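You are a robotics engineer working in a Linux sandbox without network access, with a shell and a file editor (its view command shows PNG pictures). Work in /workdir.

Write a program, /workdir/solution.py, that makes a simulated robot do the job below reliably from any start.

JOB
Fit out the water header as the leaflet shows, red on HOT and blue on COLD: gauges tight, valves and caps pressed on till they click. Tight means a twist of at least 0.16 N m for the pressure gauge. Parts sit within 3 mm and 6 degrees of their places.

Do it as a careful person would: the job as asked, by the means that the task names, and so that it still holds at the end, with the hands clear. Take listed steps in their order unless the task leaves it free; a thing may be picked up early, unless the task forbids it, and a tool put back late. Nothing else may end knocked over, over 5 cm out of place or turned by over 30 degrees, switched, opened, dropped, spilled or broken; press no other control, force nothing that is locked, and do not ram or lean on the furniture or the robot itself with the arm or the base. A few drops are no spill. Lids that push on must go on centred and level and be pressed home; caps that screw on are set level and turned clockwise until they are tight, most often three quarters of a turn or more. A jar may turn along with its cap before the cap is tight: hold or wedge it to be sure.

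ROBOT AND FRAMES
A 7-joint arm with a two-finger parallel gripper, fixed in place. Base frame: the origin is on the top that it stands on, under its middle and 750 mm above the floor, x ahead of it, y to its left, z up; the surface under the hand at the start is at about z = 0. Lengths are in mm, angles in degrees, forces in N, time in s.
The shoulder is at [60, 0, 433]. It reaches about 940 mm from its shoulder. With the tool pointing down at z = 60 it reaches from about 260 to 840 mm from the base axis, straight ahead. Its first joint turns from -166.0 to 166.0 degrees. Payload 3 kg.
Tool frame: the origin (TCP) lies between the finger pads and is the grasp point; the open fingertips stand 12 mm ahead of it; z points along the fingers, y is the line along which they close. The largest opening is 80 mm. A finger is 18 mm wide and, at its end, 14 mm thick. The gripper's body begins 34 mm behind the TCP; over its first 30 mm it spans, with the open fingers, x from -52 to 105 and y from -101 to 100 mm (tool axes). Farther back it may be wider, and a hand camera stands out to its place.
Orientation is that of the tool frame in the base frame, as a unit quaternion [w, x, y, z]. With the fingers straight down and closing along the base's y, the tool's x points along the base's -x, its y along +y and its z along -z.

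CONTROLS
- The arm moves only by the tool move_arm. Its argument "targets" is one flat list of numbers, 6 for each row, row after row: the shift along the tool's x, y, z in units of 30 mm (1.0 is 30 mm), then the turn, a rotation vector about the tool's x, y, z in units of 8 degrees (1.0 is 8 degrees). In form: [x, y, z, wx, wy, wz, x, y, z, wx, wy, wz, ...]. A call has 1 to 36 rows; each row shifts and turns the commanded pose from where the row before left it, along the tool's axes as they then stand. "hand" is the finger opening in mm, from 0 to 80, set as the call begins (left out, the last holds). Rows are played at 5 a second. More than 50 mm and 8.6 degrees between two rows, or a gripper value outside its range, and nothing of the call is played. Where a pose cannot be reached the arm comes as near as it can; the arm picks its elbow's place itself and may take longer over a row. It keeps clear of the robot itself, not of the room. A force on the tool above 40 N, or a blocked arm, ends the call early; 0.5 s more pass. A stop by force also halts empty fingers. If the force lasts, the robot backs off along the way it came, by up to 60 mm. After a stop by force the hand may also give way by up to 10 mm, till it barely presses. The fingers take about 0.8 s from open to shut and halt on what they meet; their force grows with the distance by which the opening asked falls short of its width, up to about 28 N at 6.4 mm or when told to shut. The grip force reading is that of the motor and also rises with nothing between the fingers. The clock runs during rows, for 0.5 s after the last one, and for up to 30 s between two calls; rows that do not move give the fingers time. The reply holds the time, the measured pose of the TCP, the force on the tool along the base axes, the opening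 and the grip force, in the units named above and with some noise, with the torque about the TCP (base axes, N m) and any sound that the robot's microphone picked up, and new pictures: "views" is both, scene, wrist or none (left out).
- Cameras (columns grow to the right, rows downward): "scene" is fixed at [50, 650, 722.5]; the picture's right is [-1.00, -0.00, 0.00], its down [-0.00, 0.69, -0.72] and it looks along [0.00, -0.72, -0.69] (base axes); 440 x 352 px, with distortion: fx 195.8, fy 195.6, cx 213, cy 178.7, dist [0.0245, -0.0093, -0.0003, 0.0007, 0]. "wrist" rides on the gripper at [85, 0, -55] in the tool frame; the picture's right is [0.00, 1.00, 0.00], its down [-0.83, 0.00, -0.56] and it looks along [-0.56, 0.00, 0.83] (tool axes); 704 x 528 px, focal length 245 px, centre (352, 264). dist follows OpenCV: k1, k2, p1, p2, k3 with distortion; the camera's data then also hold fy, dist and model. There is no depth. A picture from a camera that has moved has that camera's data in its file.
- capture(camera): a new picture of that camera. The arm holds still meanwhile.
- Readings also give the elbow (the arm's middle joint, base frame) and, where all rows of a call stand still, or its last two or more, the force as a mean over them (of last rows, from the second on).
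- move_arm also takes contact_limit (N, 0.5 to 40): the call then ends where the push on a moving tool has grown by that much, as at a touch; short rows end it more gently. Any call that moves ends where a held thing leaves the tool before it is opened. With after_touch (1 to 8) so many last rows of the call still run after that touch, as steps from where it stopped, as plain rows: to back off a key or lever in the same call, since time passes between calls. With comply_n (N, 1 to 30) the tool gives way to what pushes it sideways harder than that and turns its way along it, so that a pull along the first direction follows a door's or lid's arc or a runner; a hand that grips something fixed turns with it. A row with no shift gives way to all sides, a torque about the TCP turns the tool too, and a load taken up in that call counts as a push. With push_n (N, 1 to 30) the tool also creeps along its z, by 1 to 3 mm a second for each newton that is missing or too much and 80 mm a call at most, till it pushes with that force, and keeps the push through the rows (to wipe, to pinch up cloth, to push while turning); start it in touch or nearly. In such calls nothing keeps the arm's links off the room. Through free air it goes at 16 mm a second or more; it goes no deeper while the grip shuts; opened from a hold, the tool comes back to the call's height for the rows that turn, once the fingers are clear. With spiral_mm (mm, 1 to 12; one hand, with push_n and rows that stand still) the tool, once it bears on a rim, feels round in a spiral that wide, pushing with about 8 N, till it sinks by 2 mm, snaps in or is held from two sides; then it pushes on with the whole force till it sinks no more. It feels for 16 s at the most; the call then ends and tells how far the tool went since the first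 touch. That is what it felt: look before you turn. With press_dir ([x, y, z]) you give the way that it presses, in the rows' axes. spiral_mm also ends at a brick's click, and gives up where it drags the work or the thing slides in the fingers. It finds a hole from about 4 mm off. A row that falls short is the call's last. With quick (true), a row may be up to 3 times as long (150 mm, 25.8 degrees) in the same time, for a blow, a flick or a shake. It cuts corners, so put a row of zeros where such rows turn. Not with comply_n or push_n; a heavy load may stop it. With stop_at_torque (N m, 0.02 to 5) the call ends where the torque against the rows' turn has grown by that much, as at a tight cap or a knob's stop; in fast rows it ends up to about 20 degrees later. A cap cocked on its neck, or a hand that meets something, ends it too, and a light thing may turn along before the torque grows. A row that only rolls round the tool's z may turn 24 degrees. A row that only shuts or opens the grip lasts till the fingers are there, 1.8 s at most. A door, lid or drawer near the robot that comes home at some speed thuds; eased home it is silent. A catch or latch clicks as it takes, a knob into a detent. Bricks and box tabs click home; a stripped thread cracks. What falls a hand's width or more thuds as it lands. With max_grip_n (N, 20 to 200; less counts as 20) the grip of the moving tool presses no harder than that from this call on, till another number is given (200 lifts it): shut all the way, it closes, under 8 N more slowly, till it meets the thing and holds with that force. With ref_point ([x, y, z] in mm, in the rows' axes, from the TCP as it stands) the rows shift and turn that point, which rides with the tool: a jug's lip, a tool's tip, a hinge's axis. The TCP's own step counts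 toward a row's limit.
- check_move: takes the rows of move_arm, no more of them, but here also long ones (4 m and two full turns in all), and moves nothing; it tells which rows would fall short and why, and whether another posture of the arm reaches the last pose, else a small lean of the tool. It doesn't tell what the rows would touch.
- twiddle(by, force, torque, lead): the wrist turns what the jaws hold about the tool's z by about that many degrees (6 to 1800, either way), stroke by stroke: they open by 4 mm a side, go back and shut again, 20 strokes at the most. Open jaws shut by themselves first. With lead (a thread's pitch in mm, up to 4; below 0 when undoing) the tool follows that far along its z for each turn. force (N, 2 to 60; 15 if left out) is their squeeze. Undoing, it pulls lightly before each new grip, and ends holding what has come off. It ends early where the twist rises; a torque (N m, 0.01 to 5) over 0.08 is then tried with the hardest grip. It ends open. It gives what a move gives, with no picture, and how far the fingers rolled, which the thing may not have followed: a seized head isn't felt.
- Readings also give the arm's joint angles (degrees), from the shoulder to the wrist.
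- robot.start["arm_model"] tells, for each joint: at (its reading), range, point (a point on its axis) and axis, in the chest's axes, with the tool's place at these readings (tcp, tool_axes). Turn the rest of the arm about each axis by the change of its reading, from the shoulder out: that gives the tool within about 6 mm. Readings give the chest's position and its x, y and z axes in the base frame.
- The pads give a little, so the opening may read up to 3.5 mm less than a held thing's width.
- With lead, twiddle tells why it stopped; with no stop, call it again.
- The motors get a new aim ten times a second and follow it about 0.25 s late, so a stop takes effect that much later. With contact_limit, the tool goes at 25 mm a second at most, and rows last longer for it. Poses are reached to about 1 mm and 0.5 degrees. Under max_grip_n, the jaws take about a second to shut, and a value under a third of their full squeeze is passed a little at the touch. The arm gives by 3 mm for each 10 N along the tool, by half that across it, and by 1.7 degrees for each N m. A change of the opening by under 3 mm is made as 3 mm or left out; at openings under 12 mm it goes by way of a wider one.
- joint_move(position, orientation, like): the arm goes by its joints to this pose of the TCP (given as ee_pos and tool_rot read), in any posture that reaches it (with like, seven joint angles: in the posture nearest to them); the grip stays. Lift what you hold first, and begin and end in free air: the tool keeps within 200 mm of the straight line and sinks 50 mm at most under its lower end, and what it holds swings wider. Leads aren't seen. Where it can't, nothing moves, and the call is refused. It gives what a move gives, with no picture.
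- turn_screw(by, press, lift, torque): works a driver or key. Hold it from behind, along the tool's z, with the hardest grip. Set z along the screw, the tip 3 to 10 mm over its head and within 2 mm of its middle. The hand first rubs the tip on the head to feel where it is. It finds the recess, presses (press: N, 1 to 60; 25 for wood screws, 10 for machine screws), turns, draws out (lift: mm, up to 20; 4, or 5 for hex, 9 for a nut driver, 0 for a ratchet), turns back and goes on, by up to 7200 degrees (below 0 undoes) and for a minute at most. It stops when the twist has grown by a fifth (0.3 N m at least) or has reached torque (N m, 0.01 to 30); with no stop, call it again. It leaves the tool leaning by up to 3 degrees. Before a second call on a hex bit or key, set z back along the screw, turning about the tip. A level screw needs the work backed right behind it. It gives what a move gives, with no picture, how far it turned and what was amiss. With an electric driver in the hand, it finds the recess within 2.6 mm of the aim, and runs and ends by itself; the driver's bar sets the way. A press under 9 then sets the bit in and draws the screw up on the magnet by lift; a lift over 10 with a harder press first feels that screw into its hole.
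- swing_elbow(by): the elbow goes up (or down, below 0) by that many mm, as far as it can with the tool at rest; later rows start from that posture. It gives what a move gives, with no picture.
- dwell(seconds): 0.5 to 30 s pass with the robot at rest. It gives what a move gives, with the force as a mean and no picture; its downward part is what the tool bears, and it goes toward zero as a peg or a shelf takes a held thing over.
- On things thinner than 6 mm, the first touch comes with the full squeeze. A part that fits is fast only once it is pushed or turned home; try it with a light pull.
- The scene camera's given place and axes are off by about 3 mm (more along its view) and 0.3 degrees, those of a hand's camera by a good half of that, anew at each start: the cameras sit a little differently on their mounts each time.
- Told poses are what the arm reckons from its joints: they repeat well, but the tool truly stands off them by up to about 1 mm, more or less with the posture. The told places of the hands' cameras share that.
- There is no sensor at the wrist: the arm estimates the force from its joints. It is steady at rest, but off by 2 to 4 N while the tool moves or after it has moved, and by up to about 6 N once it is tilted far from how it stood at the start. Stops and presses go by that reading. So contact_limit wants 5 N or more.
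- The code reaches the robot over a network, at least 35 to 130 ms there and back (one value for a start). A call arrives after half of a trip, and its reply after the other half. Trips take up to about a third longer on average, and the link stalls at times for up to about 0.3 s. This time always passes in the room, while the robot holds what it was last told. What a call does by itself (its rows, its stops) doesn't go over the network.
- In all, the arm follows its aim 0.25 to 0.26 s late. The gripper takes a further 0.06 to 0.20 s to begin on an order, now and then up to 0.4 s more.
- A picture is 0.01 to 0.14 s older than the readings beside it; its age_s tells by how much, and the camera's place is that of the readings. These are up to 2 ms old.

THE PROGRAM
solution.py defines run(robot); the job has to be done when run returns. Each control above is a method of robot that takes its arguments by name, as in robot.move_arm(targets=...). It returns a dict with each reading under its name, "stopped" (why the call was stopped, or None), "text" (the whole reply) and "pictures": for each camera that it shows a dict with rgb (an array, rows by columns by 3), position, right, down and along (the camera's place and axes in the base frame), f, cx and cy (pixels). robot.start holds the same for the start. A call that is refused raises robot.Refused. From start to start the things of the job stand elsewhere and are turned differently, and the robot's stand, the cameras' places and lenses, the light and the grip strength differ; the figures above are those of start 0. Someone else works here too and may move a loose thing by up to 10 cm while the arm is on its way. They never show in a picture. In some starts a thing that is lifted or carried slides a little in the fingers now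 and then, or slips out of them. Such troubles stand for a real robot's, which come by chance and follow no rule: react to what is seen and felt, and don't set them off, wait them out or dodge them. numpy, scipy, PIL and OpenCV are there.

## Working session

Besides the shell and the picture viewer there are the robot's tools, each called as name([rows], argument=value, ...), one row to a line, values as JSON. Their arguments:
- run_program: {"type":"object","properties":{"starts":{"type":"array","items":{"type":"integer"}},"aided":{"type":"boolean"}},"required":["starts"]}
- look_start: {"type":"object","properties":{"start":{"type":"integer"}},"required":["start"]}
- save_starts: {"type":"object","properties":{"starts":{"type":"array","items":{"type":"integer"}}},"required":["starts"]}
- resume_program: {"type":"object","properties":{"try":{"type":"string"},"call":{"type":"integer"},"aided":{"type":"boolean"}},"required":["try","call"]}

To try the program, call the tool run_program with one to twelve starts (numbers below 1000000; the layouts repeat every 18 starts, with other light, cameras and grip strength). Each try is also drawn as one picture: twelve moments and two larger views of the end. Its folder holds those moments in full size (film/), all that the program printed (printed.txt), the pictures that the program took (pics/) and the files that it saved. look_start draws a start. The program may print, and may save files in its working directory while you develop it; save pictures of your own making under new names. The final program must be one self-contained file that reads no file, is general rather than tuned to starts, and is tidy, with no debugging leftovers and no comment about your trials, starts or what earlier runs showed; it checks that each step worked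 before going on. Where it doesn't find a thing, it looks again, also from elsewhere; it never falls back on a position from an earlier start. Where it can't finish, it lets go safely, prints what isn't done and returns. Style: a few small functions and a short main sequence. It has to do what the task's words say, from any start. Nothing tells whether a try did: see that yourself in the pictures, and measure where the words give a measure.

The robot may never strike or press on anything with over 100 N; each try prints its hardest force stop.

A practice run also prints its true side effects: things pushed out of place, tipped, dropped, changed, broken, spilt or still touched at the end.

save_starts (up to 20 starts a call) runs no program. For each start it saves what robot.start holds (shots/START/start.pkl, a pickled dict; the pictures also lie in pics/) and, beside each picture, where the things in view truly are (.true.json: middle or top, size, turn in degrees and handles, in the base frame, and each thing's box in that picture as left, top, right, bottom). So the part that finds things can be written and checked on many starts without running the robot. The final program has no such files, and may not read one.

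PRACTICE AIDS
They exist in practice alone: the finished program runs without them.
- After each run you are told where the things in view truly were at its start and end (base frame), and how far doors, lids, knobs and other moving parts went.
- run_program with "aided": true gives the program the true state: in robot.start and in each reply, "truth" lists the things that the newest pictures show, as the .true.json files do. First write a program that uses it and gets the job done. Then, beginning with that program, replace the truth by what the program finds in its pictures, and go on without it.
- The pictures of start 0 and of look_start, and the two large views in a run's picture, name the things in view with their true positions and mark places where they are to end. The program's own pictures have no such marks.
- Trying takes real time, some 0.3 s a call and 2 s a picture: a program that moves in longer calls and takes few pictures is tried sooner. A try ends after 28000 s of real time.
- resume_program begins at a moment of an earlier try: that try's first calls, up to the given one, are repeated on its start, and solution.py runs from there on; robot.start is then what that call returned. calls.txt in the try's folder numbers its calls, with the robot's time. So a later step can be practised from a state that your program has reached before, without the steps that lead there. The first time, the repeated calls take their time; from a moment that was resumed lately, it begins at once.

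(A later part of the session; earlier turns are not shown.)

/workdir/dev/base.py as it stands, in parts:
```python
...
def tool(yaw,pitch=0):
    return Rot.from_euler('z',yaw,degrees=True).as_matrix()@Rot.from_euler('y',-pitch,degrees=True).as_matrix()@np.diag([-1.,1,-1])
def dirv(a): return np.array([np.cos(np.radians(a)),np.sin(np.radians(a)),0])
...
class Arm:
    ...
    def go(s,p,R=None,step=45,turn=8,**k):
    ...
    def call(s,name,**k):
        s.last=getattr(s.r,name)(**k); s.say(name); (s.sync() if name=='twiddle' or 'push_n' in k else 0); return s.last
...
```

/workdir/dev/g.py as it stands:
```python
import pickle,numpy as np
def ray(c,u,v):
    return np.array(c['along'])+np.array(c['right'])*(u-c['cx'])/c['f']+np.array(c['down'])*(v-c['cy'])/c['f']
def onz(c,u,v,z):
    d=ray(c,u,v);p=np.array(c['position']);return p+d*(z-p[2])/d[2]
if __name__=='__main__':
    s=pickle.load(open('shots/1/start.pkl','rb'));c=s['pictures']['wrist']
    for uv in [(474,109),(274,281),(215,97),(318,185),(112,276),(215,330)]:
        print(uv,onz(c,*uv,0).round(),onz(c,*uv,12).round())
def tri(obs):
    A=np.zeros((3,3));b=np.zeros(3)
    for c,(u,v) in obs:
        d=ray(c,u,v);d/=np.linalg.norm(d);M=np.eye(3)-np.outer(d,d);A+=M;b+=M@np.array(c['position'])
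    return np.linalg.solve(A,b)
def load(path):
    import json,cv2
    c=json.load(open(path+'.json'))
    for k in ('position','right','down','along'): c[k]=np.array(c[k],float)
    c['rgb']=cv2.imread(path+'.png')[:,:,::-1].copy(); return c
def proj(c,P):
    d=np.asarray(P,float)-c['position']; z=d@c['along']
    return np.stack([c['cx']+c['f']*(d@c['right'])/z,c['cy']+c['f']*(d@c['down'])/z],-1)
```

View /workdir/view/a.png

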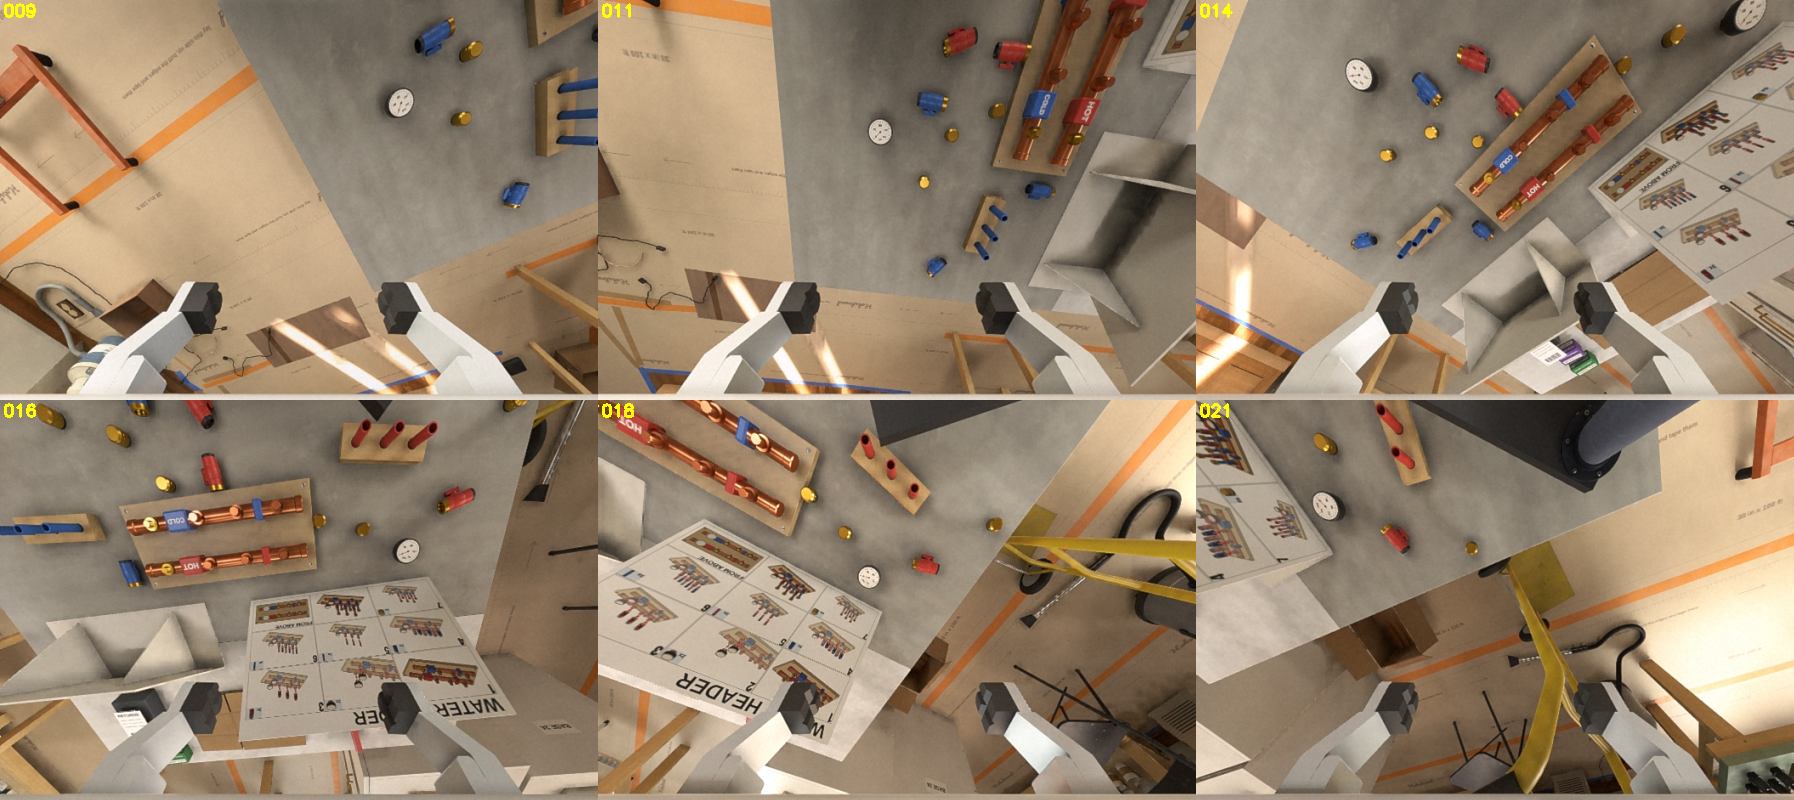

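```bash
cd /workdir; python3 - <<'E'
import json,numpy as np,sys,pickle,cv2
sys.path.insert(0,'dev')
from g import *
tiles=[]
for i in range(18):
    s=pickle.load(open(f'shots/{i}/start.pkl','rb'));c=s['pictures']['wrist']
    t=json.load(open(f'shots/{i}/pics/000_wrist.true.json'))['things']
    hsv=cv2.cvtColor(cv2.GaussianBlur(c['rgb'],(0,0),.8).astype(np.float32)/255,cv2.COLOR_RGB2HSV)
    out={}
    ring=[]
    for x in t:
        if 'box' not in x: continue
        u,v=proj(c,x['centre']).round().astype(int)
        if not(5<u<699 and 5<v<320): continue
        out.setdefault(x['name'].split()[0],[]).append(hsv[v-1:v+2,u-1:u+2].reshape(-1,3))
        l,tp,r,b=x['box']; ring.append(np.median(c['rgb'][max(tp-8,0):b+8,max(l-8,0):r+8].reshape(-1,3),0))
    f=lambda a:'(%d %.2f %.2f)'%(np.median((a[:,0]+60)%360)-60,np.median(a[:,1]),np.median(a[:,2]))
    print(i,' '.join(k+f(np.vstack(v)) for k,v in sorted(out.items())),'table',np.median(ring,0))
E
```

```text
0 blue(219 0.54 0.50) red(5 0.66 0.64) test(37 0.81 0.51) table [124.5 100.5  91.5]
1 blue(216 0.68 0.44) red(6 0.76 0.42) test(39 0.79 0.50) table [99. 77. 62.]
2 blue(219 0.58 0.33) test(37 0.84 0.40) table [104.   96.5  86.5]
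3 blue(217 0.60 0.48) red(5 0.71 0.60) test(44 0.70 0.93) table [116. 114. 104.]
4 blue(226 0.45 0.52) red(4 0.69 0.60) test(43 0.69 0.58) table [131.  118.5 102.5]
5 blue(219 0.65 0.48) test(40 0.79 0.45) table [93. 90. 79.]
6 blue(218 0.65 0.76) red(3 0.67 0.59) test(40 0.76 0.51) table [124.  116.5  99.5]
7 blue(219 0.66 0.38) red(4 0.80 0.32) test(38 0.77 0.45) table [85.  80.  71.5]
8 blue(219 0.65 0.33) red(3 0.71 0.49) table [100.   94.5  95. ]
9 blue(218 0.67 0.53) red(5 0.76 0.37) test(40 0.75 0.47) table [103.  90.  77.]
10 blue(222 0.54 0.33) test(39 0.85 0.32) table [96. 90. 74.]
11 blue(219 0.67 0.48) red(4 0.71 0.40) test(40 0.77 0.48) table [110.5 101.5  93.5]
12 blue(218 0.67 0.48) red(5 0.65 0.46) test(59 0.22 1.00) table [119.  106.5  99. ]
13 blue(218 0.60 0.57) red(5 0.74 0.51) test(37 0.83 0.36) table [108. 103.  92.]
14 blue(220 0.65 0.58) red(3 0.69 0.60) test(39 0.82 0.45) table [118. 103.  87.]
15 blue(218 0.67 0.42) red(4 0.77 0.38) test(39 0.80 0.39) table [117.  104.5  96.5]
16 blue(220 0.61 0.45) red(4 0.71 0.63) test(39 0.80 0.45) table [128.5 117.  100. ]
17 red(3 0.72 0.42) test(37 0.81 0.49) table [133.  98.  71.]
```

```bash
cd /workdir; mkdir -p src; cat > src/a_base.py <<'E'
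"""Fit out the water header: gauges, valves, pipe stubs and test caps, in the leaflet's order.

Lengths are mm, angles degrees. Poses are 4x4 matrices in the base frame. A part's own z runs
from its foot to its top; a valve's lever points along its own x.
"""
import itertools

import cv2
import numpy as np
from scipy.optimize import least_squares
from scipy.spatial.transform import Rotation

X, Y, Z = np.eye(3)


# ---------------------------------------------------------------- geometry

def pose(at=(0, 0, 0), turn=(0, 0, 0)):
    """The pose at a point, turned by a rotation vector."""
    T = np.eye(4)
    T[:3, :3] = cv2.Rodrigues(np.radians(np.asarray(turn, float)))[0]
    T[:3, 3] = at
    return T


def inverse(T):
    out = np.eye(4)
    out[:3, :3] = T[:3, :3].T
    out[:3, 3] = -T[:3, 3] @ T[:3, :3]
    return out


def apply(T, points):
    return np.asarray(points, float) @ T[:3, :3].T + T[:3, 3]


def shifted(T, by):
    return pose(by) @ T


def unit(v):
    return v / np.maximum(np.linalg.norm(v, axis=-1, keepdims=True), 1e-9)


def heading(v):
    return np.degrees(np.arctan2(v[1], v[0]))


def towards(angle):
    return np.array([np.cos(np.radians(angle)), np.sin(np.radians(angle)), 0.0])


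def angle_between(a, b):
    return np.degrees(np.arccos(np.clip(unit(a) @ unit(b), -1, 1)))


def turn_between(A, B):
    """The rotation vector, in A's axes, that turns A into B."""
    return Rotation.from_matrix(A[:3, :3].T @ B[:3, :3]).as_rotvec(degrees=True)


def wrapped(angle):
    return (angle + 180) % 360 - 180


def hand_pose(at, yaw, pitch=0.0, roll=0.0):
    """Fingers down, the camera looking towards yaw; pitch swings the fingers that way."""
    return pose(at, Z * yaw) @ pose(turn=X * roll) @ pose(turn=Y * (180 - pitch))
E
cat > src/b_shapes.py <<'E'


# ---------------------------------------------------------------- shapes

PAINTS = RED, BLUE, BRASS, COPPER, WOOD, BLACK, WHITE = range(7)
NOTHING = -1


class Piece:
    """A convex solid of one paint between two polygons."""

    def __init__(self, paint, foot, top):
        self.paint, n = paint, len(foot)
        self.corners = np.vstack([foot, top])
        self.middle = self.corners.mean(0)
        self.radius = np.linalg.norm(self.corners - self.middle, axis=1).max()
        after = np.roll(np.arange(n), -1)
        end = unit(np.cross(top[1] - top[0], top[2] - top[1]))
        self.normals = np.vstack([unit(np.cross(foot[after] - foot, top - foot)), -end, end])
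        self.offsets = (self.normals * np.vstack([foot, foot[:1], top[:1]])).sum(1)
        self.edges = [edge for i, j in enumerate(after) for edge in
                      ((foot[i], foot[j], i, n), (top[i], top[j], i, n + 1), (foot[j], top[j], i, j))]
        self.faces = [(foot[i], foot[j], top[j], top[i]) for i, j in enumerate(after)]
        for ring in (foot, top):
            self.faces += [(ring[i], ring[j], ring.mean(0), ring.mean(0)) for i, j in enumerate(after)]
        self.face_normals = self.normals[np.r_[0:n, [n] * n, [n + 1] * n]]


def drum(paint, z0, z1, r0, r1=None, at=np.eye(4), sides=24):
    angles = np.arange(sides) * 2 * np.pi / sides
    ring = np.c_[np.cos(angles), np.sin(angles), 0 * angles] * (1 + (np.pi / sides) ** 2 / 6)
    return Piece(paint, apply(at, ring * r0 + Z * z0), apply(at, ring * (r1 or r0) + Z * z1))


def block(paint, xs, ys, zs):
    ring = np.array([[xs[i], ys[j], 0.0] for i, j in ((0, 0), (1, 0), (1, 1), (0, 1))])
    return Piece(paint, ring + Z * zs[0], ring + Z * zs[1])


class Shape:
    """Pieces joined into one thing, with points spread along its edges and over its skin."""

    def __init__(self, pieces, edge_step=1.5, skin_step=4.0):
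        self.pieces = pieces
        edges, skin = [], []
        for piece in pieces:
            for a, b, i, j in piece.edges:
                n = max(1, round(np.linalg.norm(b - a) / edge_step))
                edges += [np.r_[a + (b - a) * t, unit(b - a), piece.normals[i], piece.normals[j],
                                piece.middle, piece.paint] for t in (np.arange(n) + 0.5) / n]
            for (a, b, c, d), normal in zip(piece.faces, piece.face_normals):
                area = np.linalg.norm(np.cross(c - a, d - b)) / 2
                m, n = (max(1, round(np.linalg.norm(side) / skin_step)) for side in (b - a, d - a))
                for s, t in itertools.product((np.arange(m) + 0.5) / m, (np.arange(n) + 0.5) / n):
                    point = (a + (b - a) * s) * (1 - t) + (d + (c - d) * s) * t
                    share = area / (m * n) * (2 * (1 - t) if (c == d).all() else 1)
                    skin.append(np.r_[point, normal, share, piece.paint])
        self.edges, skin = np.array(edges), np.array(skin)
        self.skin = skin[~self.contains(skin[:, :3] + 0.3 * skin[:, 3:6])]

    def contains(self, points):
        return np.any([(points @ p.normals.T < p.offsets).all(1) for p in self.pieces], axis=0)

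    def cast(self, eye, points):
        """Paint first met by the rays from eye through points, and where (1 at the point)."""
        rays = points - eye
        paint, reach = np.full(len(rays), NOTHING), np.full(len(rays), np.inf)
        for p in self.pieces:
            near = np.linalg.norm(np.cross(unit(rays), p.middle - eye), axis=1) < p.radius
            near = np.flatnonzero(near)
            slope = rays[near] @ p.normals.T + 1e-12
            t = (p.offsets - p.normals @ eye) / slope
            enter, leave = np.where(slope < 0, t, 0).max(1), np.where(slope > 0, t, np.inf).min(1)
            hit = (enter < leave) & (enter < reach[near])
            paint[near[hit]], reach[near[hit]] = p.paint, enter[hit]
        return paint, reach

    def outline(self, eye, focal):
        """Seen borders between paints: points, outward directions, inner and outer paints."""
        sight = self.edges[:, :3] - eye
        e = self.edges[(sight * self.edges[:, 6:9]).sum(1) * (sight * self.edges[:, 9:12]).sum(1) < 0]
        points, paint = e[:, :3], e[:, 15].astype(int)
        out = unit(np.cross(e[:, 3:6], points - eye))
        out *= np.sign((out * (points - e[:, 12:15])).sum(1, keepdims=True))
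        far = np.linalg.norm(points - eye, axis=1)
        pixel = out * far[:, None] / focal
        _, reach = self.cast(eye, points + 0.1 * pixel)
        inner, outer = self.cast(eye, points - pixel)[0], self.cast(eye, points + 1.5 * pixel)[0]
        seen = (inner == paint) & (outer != paint) & ((1 - reach) * far < 1.0)
        return points[seen], out[seen], paint[seen], outer[seen]
E
cat > src/c_models.py <<'E'


SPIGOT_TOP, NIPPLE_TOP, NIPPLE_X, SPIGOT_XS = 73.0, 69.0, 165.0, (-75.0, 0.0, 75.0)
ROW_Y = {RED: 42.0, BLUE: -42.0}


def header_pieces(d=dict(x0=-140., x1=240., w=85., h=18., r=14., zc=40., e0=-122., e1=218., er=15.5, bw=18., bh=56.,
                         n0=-45., n1=-30., b0=95., b1=140., row=42., st=73., nt=69., el=14.)):
    pieces = [block(WOOD, (d['x0'], d['x1']), (-d['w'], d['w']), (0, d['h']))]
    for paint, y in ROW_Y.items():
        y = np.sign(y) * d['row']
        along = pose((0, y, d['zc']), Y * 90)
        pieces += [drum(COPPER, d['e0'], d['e1'], d['r'], at=along), drum(COPPER, d['e0'], d['e0'] + d['el'], d['er'], at=along),
                   drum(COPPER, d['e1'] - d['el'], d['e1'], d['er'], at=along),
                   block(paint, (d['n0'], d['n1']), (y - d['bw'], y + d['bw']), (d['h'], d['bh'])),
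                   block(paint, (d['b0'], d['b1']), (y - d['bw'], y + d['bw']), (d['h'], d['bh'])),
                   drum(BRASS, 45, 57, 11, at=pose((NIPPLE_X, y, 0))), drum(BRASS, 57, d['nt'], 6.5, at=pose((NIPPLE_X, y, 0)))]
        for x in SPIGOT_XS:
            pieces += [drum(COPPER, 45, 57, 11.5, at=pose((x, y, 0))), drum(COPPER, 57, d['st'], 8, at=pose((x, y, 0)))]
    return pieces
E
cat > src/d_vision.py <<'E'


# ---------------------------------------------------------------- seeing

CAMERA_IN_TOOL = pose((85, 0, -55)) @ pose(turn=-Y * 34.22) @ pose(turn=Z * 90)
PAD_Z = 3.7


def ramp(value, zero, one):
    return np.clip((value - zero) / (one - zero), 0, 1)


def paint_maps(rgb):
    """How much each pixel looks like each paint, from 0 to 1."""
    hue, sat, val = cv2.split(cv2.cvtColor(cv2.GaussianBlur(rgb, (0, 0), 0.7), cv2.COLOR_RGB2HSV))
    hue = (hue + 60) % 360 - 60
    lit = ramp(val, 0.04, 0.10)
    around = cv2.resize(cv2.medianBlur((val[::4, ::4] * 255).astype(np.uint8), 41), val.shape[::-1]) / 255

    def band(low, high, soft):
        return ramp(hue, low - soft, low + soft) * ramp(hue, high + soft, high - soft) * lit

    grey = ramp(sat, 0.45, 0.3)
    return np.float32([band(-25, 11, 3) * ramp(sat, 0.3, 0.55), band(195, 250, 10) * ramp(sat, 0.15, 0.4),
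                       band(31, 65, 3) * ramp(sat, 0.52, 0.68), band(11, 28, 3) * ramp(sat, 0.5, 0.62),
                       band(24, 50, 3) * ramp(sat, 0.22, 0.32) * ramp(sat, 0.68, 0.56),
                       ramp(val / (around + 0.01), 0.8, 0.5) * np.maximum(grey, ramp(val, 0.16, 0.1)),
                       ramp(val / (around + 0.01), 0.9, 1.25) * ramp(sat, 0.3, 0.18)])


def finger_pieces(gap):
    """The pads, the fingers and the face of the gripper's body, in the tool frame."""
    def level(side, x, y0, y1, z):
        y0, y1 = sorted((side * (gap / 2 + y0), side * (gap / 2 + y1)))
        return np.array([[-x, y0, z], [x, y0, z], [x, y1, z], [-x, y1, z]], float)

    pieces = [block(WHITE, (-24, 24), (-101, 101), (-64, -34))]
    for side in (-1, 1):
        pieces += [Piece(BLACK, level(side, 9, 0, 8, -5), level(side, 9, 0, 8, 12)),
                   Piece(WHITE, level(side, 9, 8, 14, -5), level(side, 9, 8, 14, 12)),
                   Piece(WHITE, level(side, 10.5, 16, 26.5, -25), level(side, 9, 7, 15, -5)),
                   Piece(WHITE, level(side, 10.5, 9, 26.5, -36), level(side, 10.5, 9, 26.5, -25))]
    return pieces


class View:
    """One picture of the hand's camera; mount is that camera's offset from its told place."""

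    def __init__(self, picture, gap, mount=np.eye(4)):
        self.rgb = picture["rgb"].astype(np.float32) / 255
        self.focal, self.centre = picture["f"], np.array([picture["cx"], picture["cy"]]) - 0.5
        self.told = pose(picture["position"])
        self.told[:3, :3] = Rotation.from_matrix(
            np.c_[picture["right"], picture["down"], picture["along"]]).as_matrix()
        self.tool, self.gap = self.told @ inverse(CAMERA_IN_TOOL), gap
        self.paints = paint_maps(self.rgb)
        self.set_mount(mount)

    def set_mount(self, mount):
        self.camera = self.told @ mount
        hand = np.zeros(self.rgb.shape[:2], np.uint8)
        for piece in finger_pieces(self.gap):
            corners = self.project(apply(self.tool, piece.corners)).round().astype(np.int32)
            cv2.fillConvexPoly(hand, cv2.convexHull(corners), 1)
        hand[[0, -1]] = hand[:, [0, -1]] = 1
        self.clear = 1 - cv2.dilate(hand, np.ones((7, 7))).astype(np.float32)

    def project(self, points, camera=None):
        p = apply(inverse(self.camera if camera is None else camera), points)
        return self.centre + self.focal * p[..., :2] / np.maximum(p[..., 2:], 1.0)

    def on_level(self, pixels, z):
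        """Where the rays through pixels come down to a height."""
        pixels = (np.asarray(pixels, float) - self.centre) / self.focal
        rays = pixels @ self.camera[:3, :2].T + self.camera[:3, 2]
        return self.camera[:3, 3] + rays * (z - self.camera[2, 3]) / np.minimum(rays[..., 2:], -1e-3)


def sample(image, pixels):
    """The image's values at pixels (rows by columns by 2); zero outside."""
    return cv2.remap(image, np.clip(pixels, -9, 9999).astype(np.float32), None, cv2.INTER_LINEAR)


def sample_paints(view, paints, pixels):
    out = np.zeros(pixels.shape[:2], np.float32)
    for paint in set(paints) - {NOTHING}:
        out[paints == paint] = sample(view.paints[paint], pixels[paints == paint])
    return out


def find_borders(view, shape, T, reach, clear=None):
    """Seek the shape's borders within reach pixels of where pose T puts them."""
    points, out, inner, outer = shape.outline(apply(inverse(T), view.camera[:3, 3]), view.focal)
    pixels = view.project(apply(T, points))
    seen = sample(view.clear if clear is None else clear, pixels[None])[0] > 0.99
    points, out, inner, outer, pixels = (a[seen] for a in (points, out, inner, outer, pixels))
    if not len(points):
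        return points, pixels, pixels, np.zeros(0)
    normal = unit(view.project(apply(T, points + 0.1 * out)) - pixels)
    along = np.cross(out, points - apply(inverse(T), view.camera[:3, 3]))
    along = unit(view.project(apply(T, points + 0.1 * unit(along))) - pixels)
    normal = unit(normal - along * (normal * along).sum(1, keepdims=True))
    steps = np.arange(-2 * reach - 6, 2 * reach + 7) / 2
    line = pixels[:, None] + normal[:, None] * steps[None, :, None]
    colour = sum(sample(view.rgb, line + along[:, None] * k) for k in (-1, 0, 1)) / 3
    change = np.zeros(line.shape[:2])
    change[:, 1:-1] = np.linalg.norm(colour[:, 2:] - colour[:, :-2], axis=2)
    own, other = sample_paints(view, inner, line), sample_paints(view, outer, line)
    likely = np.roll(own, 4, 1) * (1 - np.roll(own, -4, 1))
    likely *= np.where(outer[:, None] == NOTHING, 1, 0.3 + 0.7 * np.roll(other, -4, 1))
    score = change * likely * np.exp(-0.5 * (steps / reach) ** 2) * (abs(steps) <= reach)
    rows, best = np.arange(len(points))[:, None], score.argmax(1)[:, None]
    near = np.clip(best + np.arange(-2, 3), 0, len(steps) - 1)
    near = np.clip(near[rows, change[rows, near].argmax(1)[:, None]] + np.arange(-3, 4), 0, len(steps) - 1)
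    peak = np.maximum(change[rows, near] - 0.5 * change[rows, near].max(1, keepdims=True), 0) + 1e-9
    found = pixels + normal * ((peak * steps[near]).sum(1) / peak.sum(1))[:, None]
    return points, found, normal, ramp(score.max(1), 0.008, 0.04)
E
cat > dev/lib.py <<'E'
import sys,glob,json,os
src=''.join(open(f).read() for f in sorted(glob.glob('/workdir/src/*.py')))
exec(compile(src,'allsrc','exec'))
np.set_printoptions(precision=2,suppress=True,linewidth=160)
def loadpic(path):
    c=json.load(open(path+'.json')); c['rgb']=cv2.imread(path+'.png')[:,:,::-1].copy(); return c
def pics(run):
    return [f[:-4] for f in sorted(glob.glob(f'/workdir/runs/{run}/pics/*wrist.png'),key=lambda f:int(os.path.basename(f).split('_')[0]))]
def overlay(view,items,sc=2,crop=None,found=False,gain=1.2):
    im=cv2.resize(np.clip(view.rgb[:,:,::-1]*255*gain,0,255).astype(np.uint8),None,fx=sc,fy=sc,interpolation=cv2.INTER_CUBIC)
    for shape,T in items:
        pts,out,a,b=shape.outline(apply(inverse(T),view.camera[:3,3]),view.focal)
        for p in view.project(apply(T,pts)):
            if abs(p).max()<2000: cv2.circle(im,tuple((((p+.5)*sc-.5)*16).astype(int)),8,(0,255,0),-1,cv2.LINE_AA,4)
        if found:
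            P,q,n,w=find_borders(view,shape,T,3)
            for p in q[w>.3]: cv2.circle(im,tuple((((p+.5)*sc-.5)*16).astype(int)),8,(255,0,255),-1,cv2.LINE_AA,4)
    if crop: im=im[int(crop[1]*sc):int(crop[3]*sc),int(crop[0]*sc):int(crop[2]*sc)]
    return im
def grid(ims,nc,name='a'):
    ims=list(ims)
    while len(ims)%nc: ims.append(ims[0]*0)
    cv2.imwrite(f'/workdir/view/{name}.png',np.vstack([np.hstack(ims[i:i+nc]) for i in range(0,len(ims),nc)]))
E
cat > dev/t2.py <<'E'
exec(open('/workdir/dev/lib.py').read())
import time
print(CAMERA_IN_TOOL)
t=time.time();H=Shape(header_pieces(),3,10);print(time.time()-t,len(H.edges),len(H.skin))
V=[View(loadpic(f'runs/004_start1/pics/{n}_wrist'),80) for n in ('024','028')]
T=pose((452.6,169.9,0),Z*-44.9)
t=time.time();find_borders(V[0],H,T,3);print(time.time()-t)
ims=[overlay(v,[(H,T),(Shape(finger_pieces(80)),v.tool)],1.4) for v in V]
cols=np.array([[0,0,255],[255,0,0],[0,255,255],[0,128,255],[100,160,160],[0,90,0],[255,255,255]])
ims+=[cv2.resize(np.clip(np.einsum('kij,kc->ijc',v.paints,cols),0,255).astype(np.uint8),None,fx=1.4,fy=1.4) for v in V]
grid(ims,2)
E
python3 dev/t2.py
```

```text
[[  0.    -0.83  -0.56  85.  ]
 [  1.     0.     0.     0.  ]
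 [  0.    -0.56   0.83 -55.  ]
 [  0.     0.     0.     1.  ]]
0.37551045417785645 9960 7184
0.019529342651367188
```

View /workdir/view/a.png

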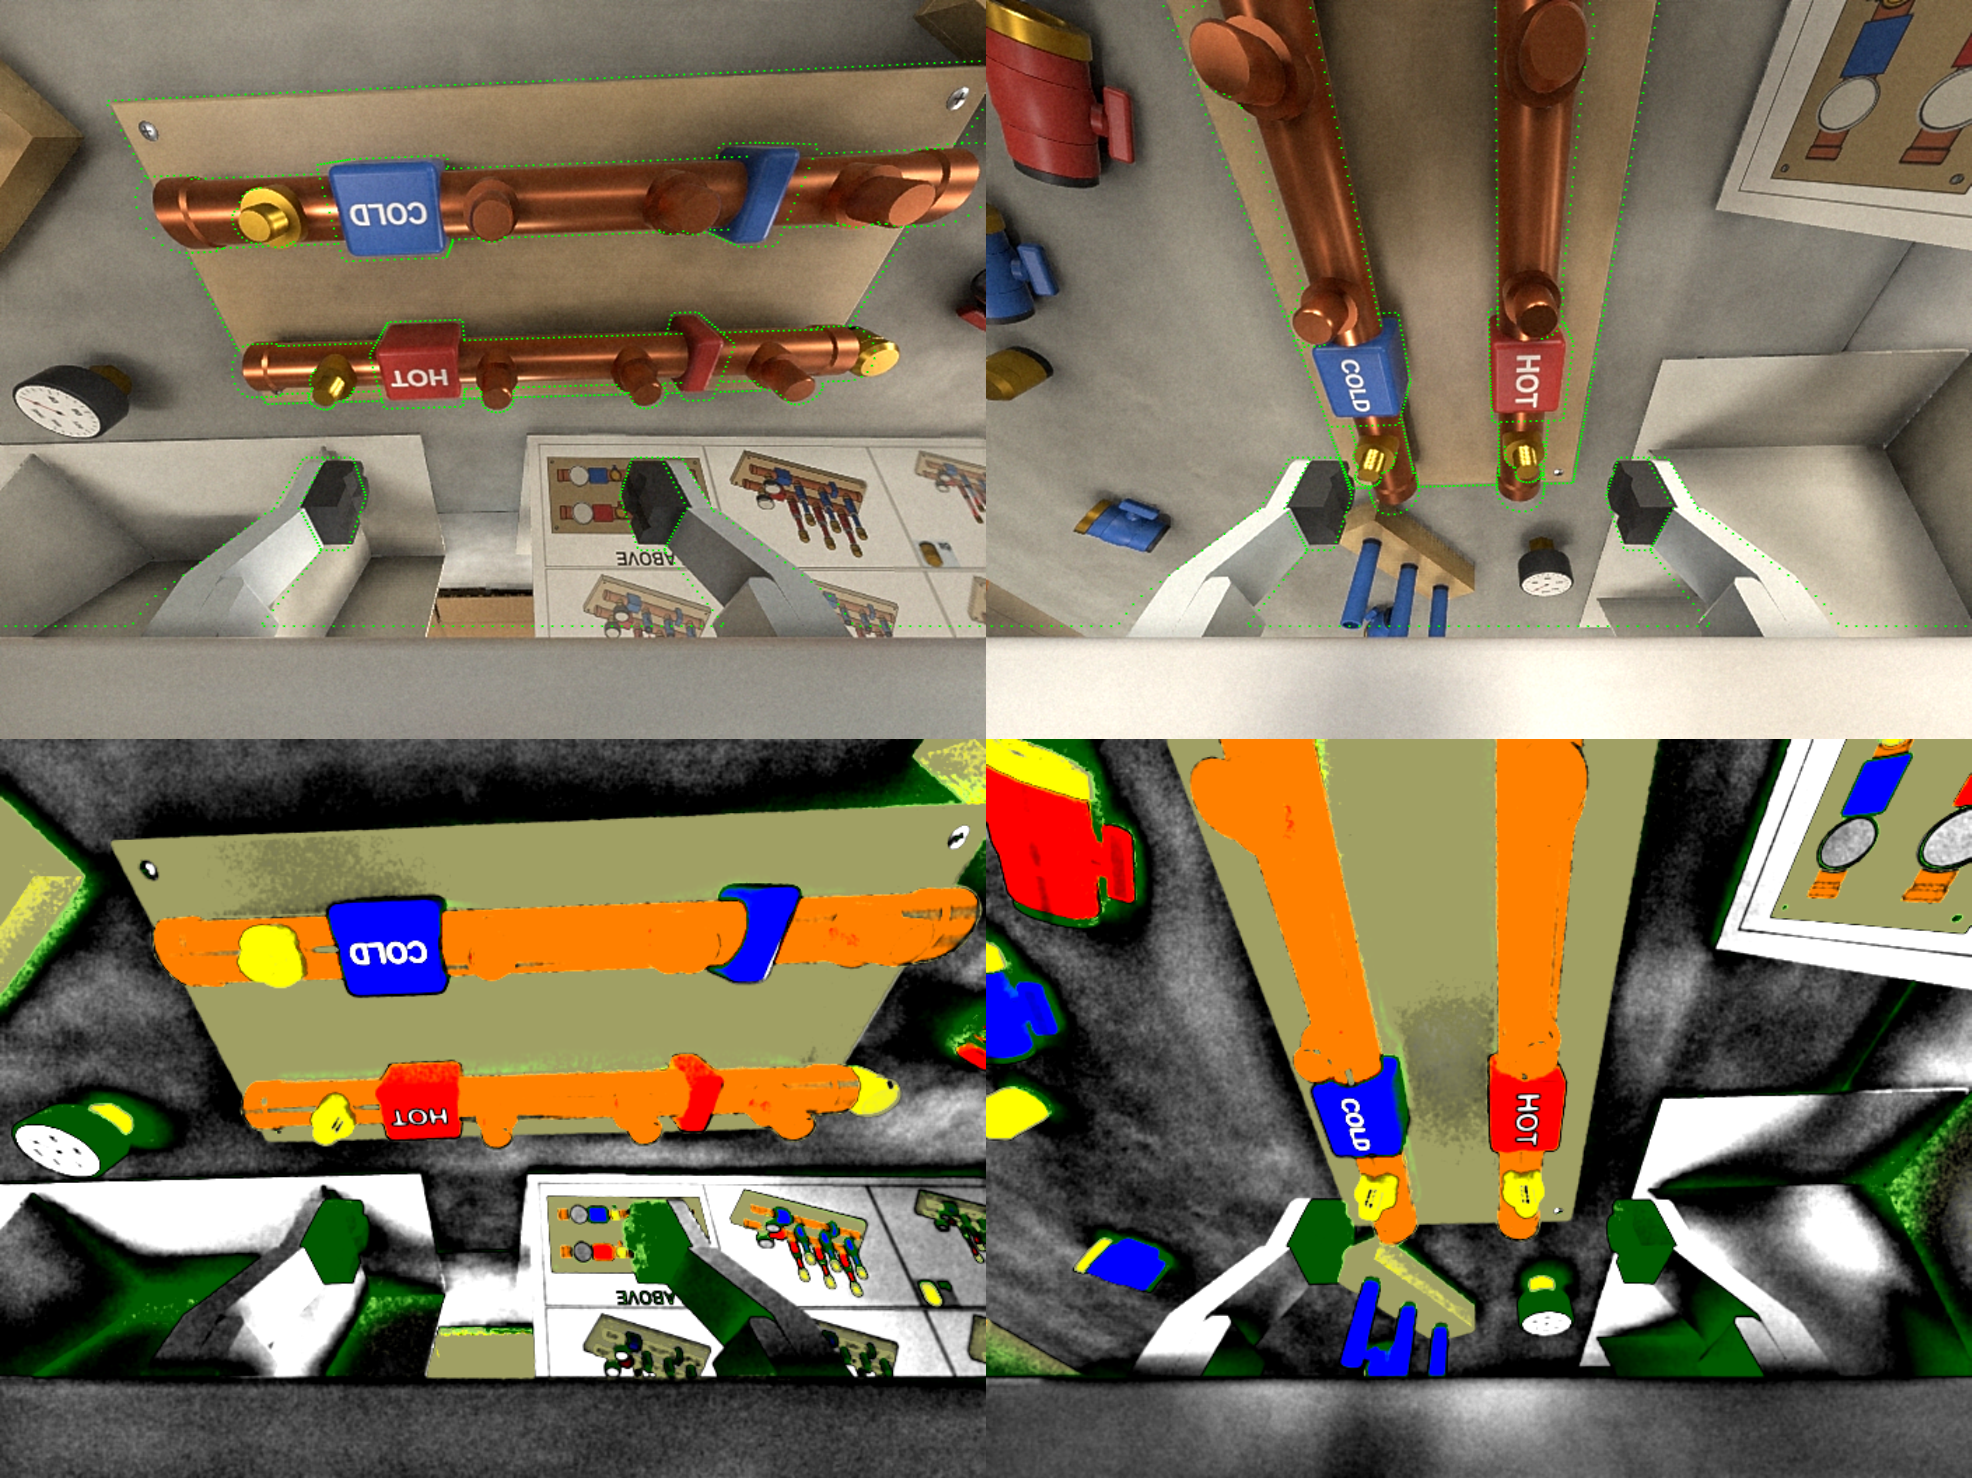

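```bash
cd /workdir; cat >> src/d_vision.py <<'E'


def nudged(T, frame, step):
    """T after a shift and a turn (six numbers) in the axes and about the origin of frame."""
    return frame @ pose(step[:3], step[3:]) @ inverse(frame) @ T


def misfit(view, borders, T, camera=None):
    """Pixels by which the shape at T misses the borders found, weighted, far misses damped."""
    points, found, normal, weight = borders
    miss = ((view.project(apply(T, points), camera) - found) * normal).sum(1)
    return np.sqrt(weight) * miss


def damped(miss, scale):
    return np.sign(miss) * scale * np.sqrt(np.log1p((miss / scale) ** 2))


def fit(views, shape, guess, frame, slack, reaches=(8, 4, 2, 2)):
    """Move guess by about slack at most, in frame's axes, until its borders lie on those seen."""
    step, slack = np.zeros(6), np.array(slack, float)
    for reach in reaches:
        borders = [find_borders(view, shape, nudged(guess, frame, step * slack), reach) for view in views]

        def residuals(s):
            T = nudged(guess, frame, s * slack)
            return np.concatenate([damped(misfit(v, b, T), reach / 4) for v, b in zip(views, borders)] + [s])

        step = least_squares(residuals, step, method="lm", diff_step=None, max_nfev=70).x
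    return nudged(guess, frame, step * slack)


def match(views, shape, poses):
    """For each pose: the pixels that show the shape's paints, and the pixels that should."""
    skin, poses = shape.skin, np.array(poses)
    points = skin[:, :3] @ poses[:, :3, :3].transpose(0, 2, 1) + poses[:, None, :3, 3]
    normals = skin[:, 3:6] @ poses[:, :3, :3].transpose(0, 2, 1)
    shown, due = np.zeros(len(poses)), np.zeros(len(poses))
    for view in views:
        back = view.camera[:3, 3] - points
        depth = np.maximum(-back @ view.camera[:3, 2], 1)
        pixels = view.project(points).transpose(1, 0, 2)
        area = skin[:, 6] * np.maximum((normals * back).sum(2), 0) * view.focal ** 2 / depth ** 3
        area = area.T * sample(view.clear, pixels) * (depth.T > 20)
        shown += (area * sample_paints(view, skin[:, 7].astype(int), pixels)).sum(0)
        due += area.sum(0)
    return shown, due


def spots(view, paint, z, least):
    """Middles, at height z, of the patches of a paint that cover at least so many square mm."""
    mask = (view.paints[paint] * view.clear > 0.5).astype(np.uint8)
    _, _, stats, middles = cv2.connectedComponentsWithStats(cv2.morphologyEx(mask, cv2.MORPH_OPEN, np.ones((2, 2))))
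    places = view.on_level(middles[1:], z)
    depth = (places - view.camera[:3, 3]) @ view.camera[:3, 2]
    area = stats[1:, cv2.CC_STAT_AREA] * (depth / view.focal) ** 2
    return places[(area > least) & (area < 12000) & (np.linalg.norm(places, axis=1) < 1000)]


def level_frame(T):
    return pose(T[:3, 3])


def find_header(views):
    """The header's pose from a red and a blue clamp side by side, or None."""
    guesses = []
    for view in views:
        for red, blue in itertools.product(spots(view, RED, 48, 250), spots(view, BLUE, 48, 250)):
            if 60 < np.linalg.norm(red - blue) < 110:
                across = pose((red + blue) / 2 * [1, 1, 0], Z * (heading(red - blue) - 90))
                guesses += [across @ pose(turn=Z * turn) @ pose(-X * x)
                            for x in (117.5, -37.5) for turn in (-8, -4, 0, 4, 8)]
    if not guesses:
        return None
    shown, due = match(views, HEADER, guesses)
    best = guesses[np.argmax(shown - 0.4 * due)]
    best = fit(views, HEADER, best, level_frame(best), (20, 20, 1, 0.1, 0.1, 5), (10, 6, 3, 2))
    shown, due = match(views, HEADER, [best])
    return best if shown[0] > 0.55 * due[0] > 0 else None
E
sed -i 's/r=14., zc=40., e0=-122., e1=218., er=15.5, bw=18., bh=56./r=13., zc=37., e0=-120., e1=216., er=14.5, bw=18., bh=55./' src/c_models.py
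cat >> src/c_models.py <<'E'


HEADER = Shape(header_pieces(), 3, 14)
E
cat > dev/t3.py <<'E'
exec(open('/workdir/dev/lib.py').read())
import time
for n in range(6):
    V=[View(loadpic(p),80) for p in pics(f'008_start{n}')]
    t=time.time();T=find_header(V); s,d=match(V,HEADER,[T]); print(n,T[:3,3],heading(T[:,0]),s/d,time.time()-t)
E
python3 dev/t3.py
cat > dev/collect.py <<'E'

def run(robot):
    a=Arm(robot); a.say=lambda t:0
    S=np.array([60,0,0.]); V=[]
    def snap(): return View(robot.capture(camera='wrist')['pictures']['wrist'],80)
    th0=np.degrees(np.arctan2(a.p[1],a.p[0]-60))
    a.go([a.p[0],a.p[1],420])
    for th in np.linspace(th0,-75,5): a.go(S+dirv(th)*450+Z*400,tool(th,-15))
    for th in (-75,-37.5,0,37.5,75,112.5):
        a.go(S+dirv(th)*450+Z*400,tool(th,-15)); V.append(snap())
    T=find_header(V); H=heading(T[:,1]); print(T[:3,3],H)
    p=apply(T,(50,0,0)); th=heading(p-S)
    for t in np.linspace(112.5,th,4): a.go(S+dirv(t)*450+Z*400,tool(t,-15))
    a.go(apply(T,(50,0,170)),tool(H))
    for dy in (0,-90,0,90):
        a.go(a.p,tool(H+dy)); a.call('dwell',seconds=.5)
        if dy or len(V)==6: V.append(snap())
    for x,y,z in ((0,-20,125),(130,-20,125),(-60,30,140)):
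        a.go(apply(T,(x,y,z)),tool(H)); a.call('dwell',seconds=.5); snap()
E
cat src/*.py dev/base.py dev/collect.py > solution.py
```

```text
0 [418.59 134.04  -0.08] -45.07644831131982 [0.69] 1.559889793395996
1 [453.21 169.52  -2.81] -45.034430457460275 [0.71] 1.5059609413146973
2 [313.35 313.47  -7.43] -44.91577981484787 [0.69] 1.1424708366394043
3 [200.24 441.7   -5.23] -0.001298819955508022 [0.7] 1.061208963394165Traceback (most recent call last):
  File "/workdir/dev/t3.py", line 5, in <module>
    t=time.time();T=find_header(V); s,d=match(V,HEADER,[T]); print(n,T[:3,3],heading(T[:,0]),s/d,time.time()-t)
                                        ~~~~~^^^^^^^^^^^^^^
  File "allsrc", line 334, in match
IndexError: too many indices for array: array is 1-dimensional, but 3 were indexed
```

```bash
cd /workdir; cat > dev/shapefit.py <<'E'
from scipy.spatial import cKDTree
def edge_index(shape,step):
    idx=[]
    for pi,piece in enumerate(shape.pieces):
        for ei,(a,b,i,j) in enumerate(piece.edges):
            n=max(1,round(np.linalg.norm(b-a)/step))
            idx+=[(pi,ei,t) for t in (np.arange(n)+.5)/n]
    return idx
def edge_points(pieces,idx):
    return np.array([pieces[p].edges[e][0]*(1-t)+pieces[p].edges[e][1]*t for p,e,t in idx])
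def shapefit(build,d,free,groups,mounts,step=3,reaches=(6,4,3,2,2),mount_slack=(2,2,2,.2,.2,.2),view_slack=None,clear=None):
    """groups: list of dict(views, T, slack, mount key, intool)"""
    keys=list(mounts)
    for reach in reaches:
        shape=Shape(build(d),step,50); idx=edge_index(shape,step); P0=edge_points(shape.pieces,idx)
        D=np.array([(edge_points(build({**d,k:d[k]+.01}),idx)-P0)/.01 for k in free]).reshape(len(free),-1,3) if free else np.zeros((0,len(P0),3))
        tree=cKDTree(np.c_[P0,shape.edges[:,15]*50])
        nf=len(free); N=nf+6*len(keys)+6*len(groups); 
        nv=sum(len(g['views']) for g in groups) if view_slack else 0
        obs=[];vi=0
        for gi,g in enumerate(groups):
            for v in g['views']:
                if not hasattr(v,'off'): v.off=np.zeros(3)
                v.set_mount(pose(mounts[g['key']][:3],mounts[g['key']][3:])); v.camera=shifted(v.camera,v.off)
                T=v.tool@g['T'] if g.get('intool') else g['T']
                pts,out,inner,outer=shape.outline(apply(inverse(T),v.camera[:3,3]),v.focal)
                b=find_borders(v,shape,T,reach,clear)
                if len(b[0]):
                    paint=inner[cKDTree(pts).query(b[0])[1]]
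                    ii=tree.query(np.c_[b[0],paint*50])[1]
                    obs.append((gi,v,b,ii,vi))
                vi+=1
        x=np.zeros(N+3*nv)
        for it in range(4):
            Hs=np.zeros((len(x),len(x)));gr=np.zeros(len(x));allr=[]
            for gi,v,b,ii,vi in obs:
                g=groups[gi];k=keys.index(g['key'])
                cols=np.r_[0:nf,nf+6*k:nf+6*k+6,nf+6*len(keys)+6*gi:nf+6*len(keys)+6*gi+6,(np.arange(N+3*vi,N+3*vi+3) if nv else [])].astype(int)
                def res(y):
                    m=mounts[g['key']]+y[nf:nf+6]; T=nudged(g['T'],level_frame(g['T']),y[nf+6:nf+12])
                    if g.get('intool'): T=v.tool@T
                    cam=shifted(v.told@pose(m[:3],m[3:]),v.off+(y[nf+12:] if nv else 0))
                    return misfit(v,(b[0]+np.tensordot(y[:nf],D[:,ii],1),)+b[1:],T,cam)
                y=x[cols];r=res(y);J=np.array([(res(y+e*1e-3)-r)/1e-3 for e in np.eye(len(y))]).T
                w=1/(1+(r/(reach/4))**2); Hs[np.ix_(cols,cols)]+=J.T@(J*w[:,None]);gr[cols]+=J.T@(w*r);allr.append(r[b[3]>.5])
            sl=np.r_[[3]*nf,np.tile(mount_slack,len(keys)),np.concatenate([g['slack'] for g in groups]),[view_slack]*(3*nv)].astype(float)
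            cur=np.r_[[0]*nf,np.concatenate([mounts[k] for k in keys]),[0]*(6*len(groups)),np.concatenate([v.off for g in groups for v in g['views']]) if nv else []]
            W=4
            x-=np.linalg.solve(Hs+np.diag(W/sl**2),gr+W*(x+cur)/sl**2)
        for i,k in enumerate(free): d[k]=round(float(d[k]+x[i]),2)
        for i,k in enumerate(keys): mounts[k]=mounts[k]+x[nf+6*i:nf+6*i+6]
        vi=0
        for gi,g in enumerate(groups):
            g['T']=nudged(g['T'],level_frame(g['T']),x[nf+6*len(keys)+6*gi:][:6])
            for v in g['views']:
                if nv: v.off=v.off+x[N+3*vi:N+3*vi+3]
                v.set_mount(pose(mounts[g['key']][:3],mounts[g['key']][3:])); v.camera=shifted(v.camera,v.off); vi+=1
        r=np.concatenate(allr); print(reach,len(r),'med',np.median(abs(r)).round(3),'>1px',(abs(r)>1).mean().round(3))
    return d
E
cat > dev/t4.py <<'E'
exec(open('/workdir/dev/lib.py').read()); exec(open('/workdir/dev/shapefit.py').read())
fs=[f'runs/004_start1/pics/{n}_wrist' for n in ('024','026','028','031')]+pics('003_start1')+['runs/005_start1/pics/002_wrist','runs/005_start1/pics/004_wrist']
V=[View(loadpic(p),80) for p in fs]
d=dict(header_pieces.__defaults__[0]); M={1:np.zeros(6)}
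G=[dict(views=V,T=pose((452.6,169.9,0),Z*-45),slack=(5,5,.001,.001,.001,1),key=1)]
d=shapefit(header_pieces,d,[k for k in d if k not in('st',)],G,M,reaches=(8,6,4,3,2,2),view_slack=.3)
print(d,M,G[0]['T'][:3,3],heading(G[0]['T'][:,0]),[v.off for v in V])
H=Shape(header_pieces(d),2,50)
grid([overlay(V[0],[(H,G[0]['T'])],2.8,(0,40,704,310)),overlay(V[2],[(H,G[0]['T'])],2.8,(0,0,704,370))],1)
E
python3 dev/t4.py
```

```text
8 10195 med 0.335 >1px 0.128
6 10374 med 0.319 >1px 0.12
4 10385 med 0.314 >1px 0.117
3 10366 med 0.309 >1px 0.112
2 10321 med 0.301 >1px 0.108
2 10316 med 0.3 >1px 0.107
{'x0': -139.62, 'x1': 238.78, 'w': 84.27, 'h': 19.59, 'r': 13.14, 'zc': 37.55, 'e0': -121.13, 'e1': 215.63, 'er': 14.62, 'bw': 16.93, 'bh': 51.83, 'n0': -44.71, 'n1': -31.07, 'b0': 97.2, 'b1': 138.92, 'row': 41.92, 'st': 73.0, 'nt': 68.25, 'el': 11.83} {1: array([-0.69,  0.72, -3.07, -0.07,  0.06, -0.1 ])} [452.66 169.28  -0.  ] -44.94173340144478 [array([-0.23,  0.31, -0.3 ]), array([0.3 , 0.49, 0.31]), array([0.2 , 0.17, 0.07]), array([-0.19, -0.07, -0.05]), array([-0.06, -0.03, -0.09]), array([0.29, 0.31, 0.03]), array([ 0.19, -0.22,  0.09]), array([-0.15, -0.14, -0.  ]), array([-0.29, -0.31, -0.08]), array([ 0.08, -0.25,  0.06]), array([0.02, 0.13, 0.06]), array([-0.17, -0.39,  0.23])]
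```

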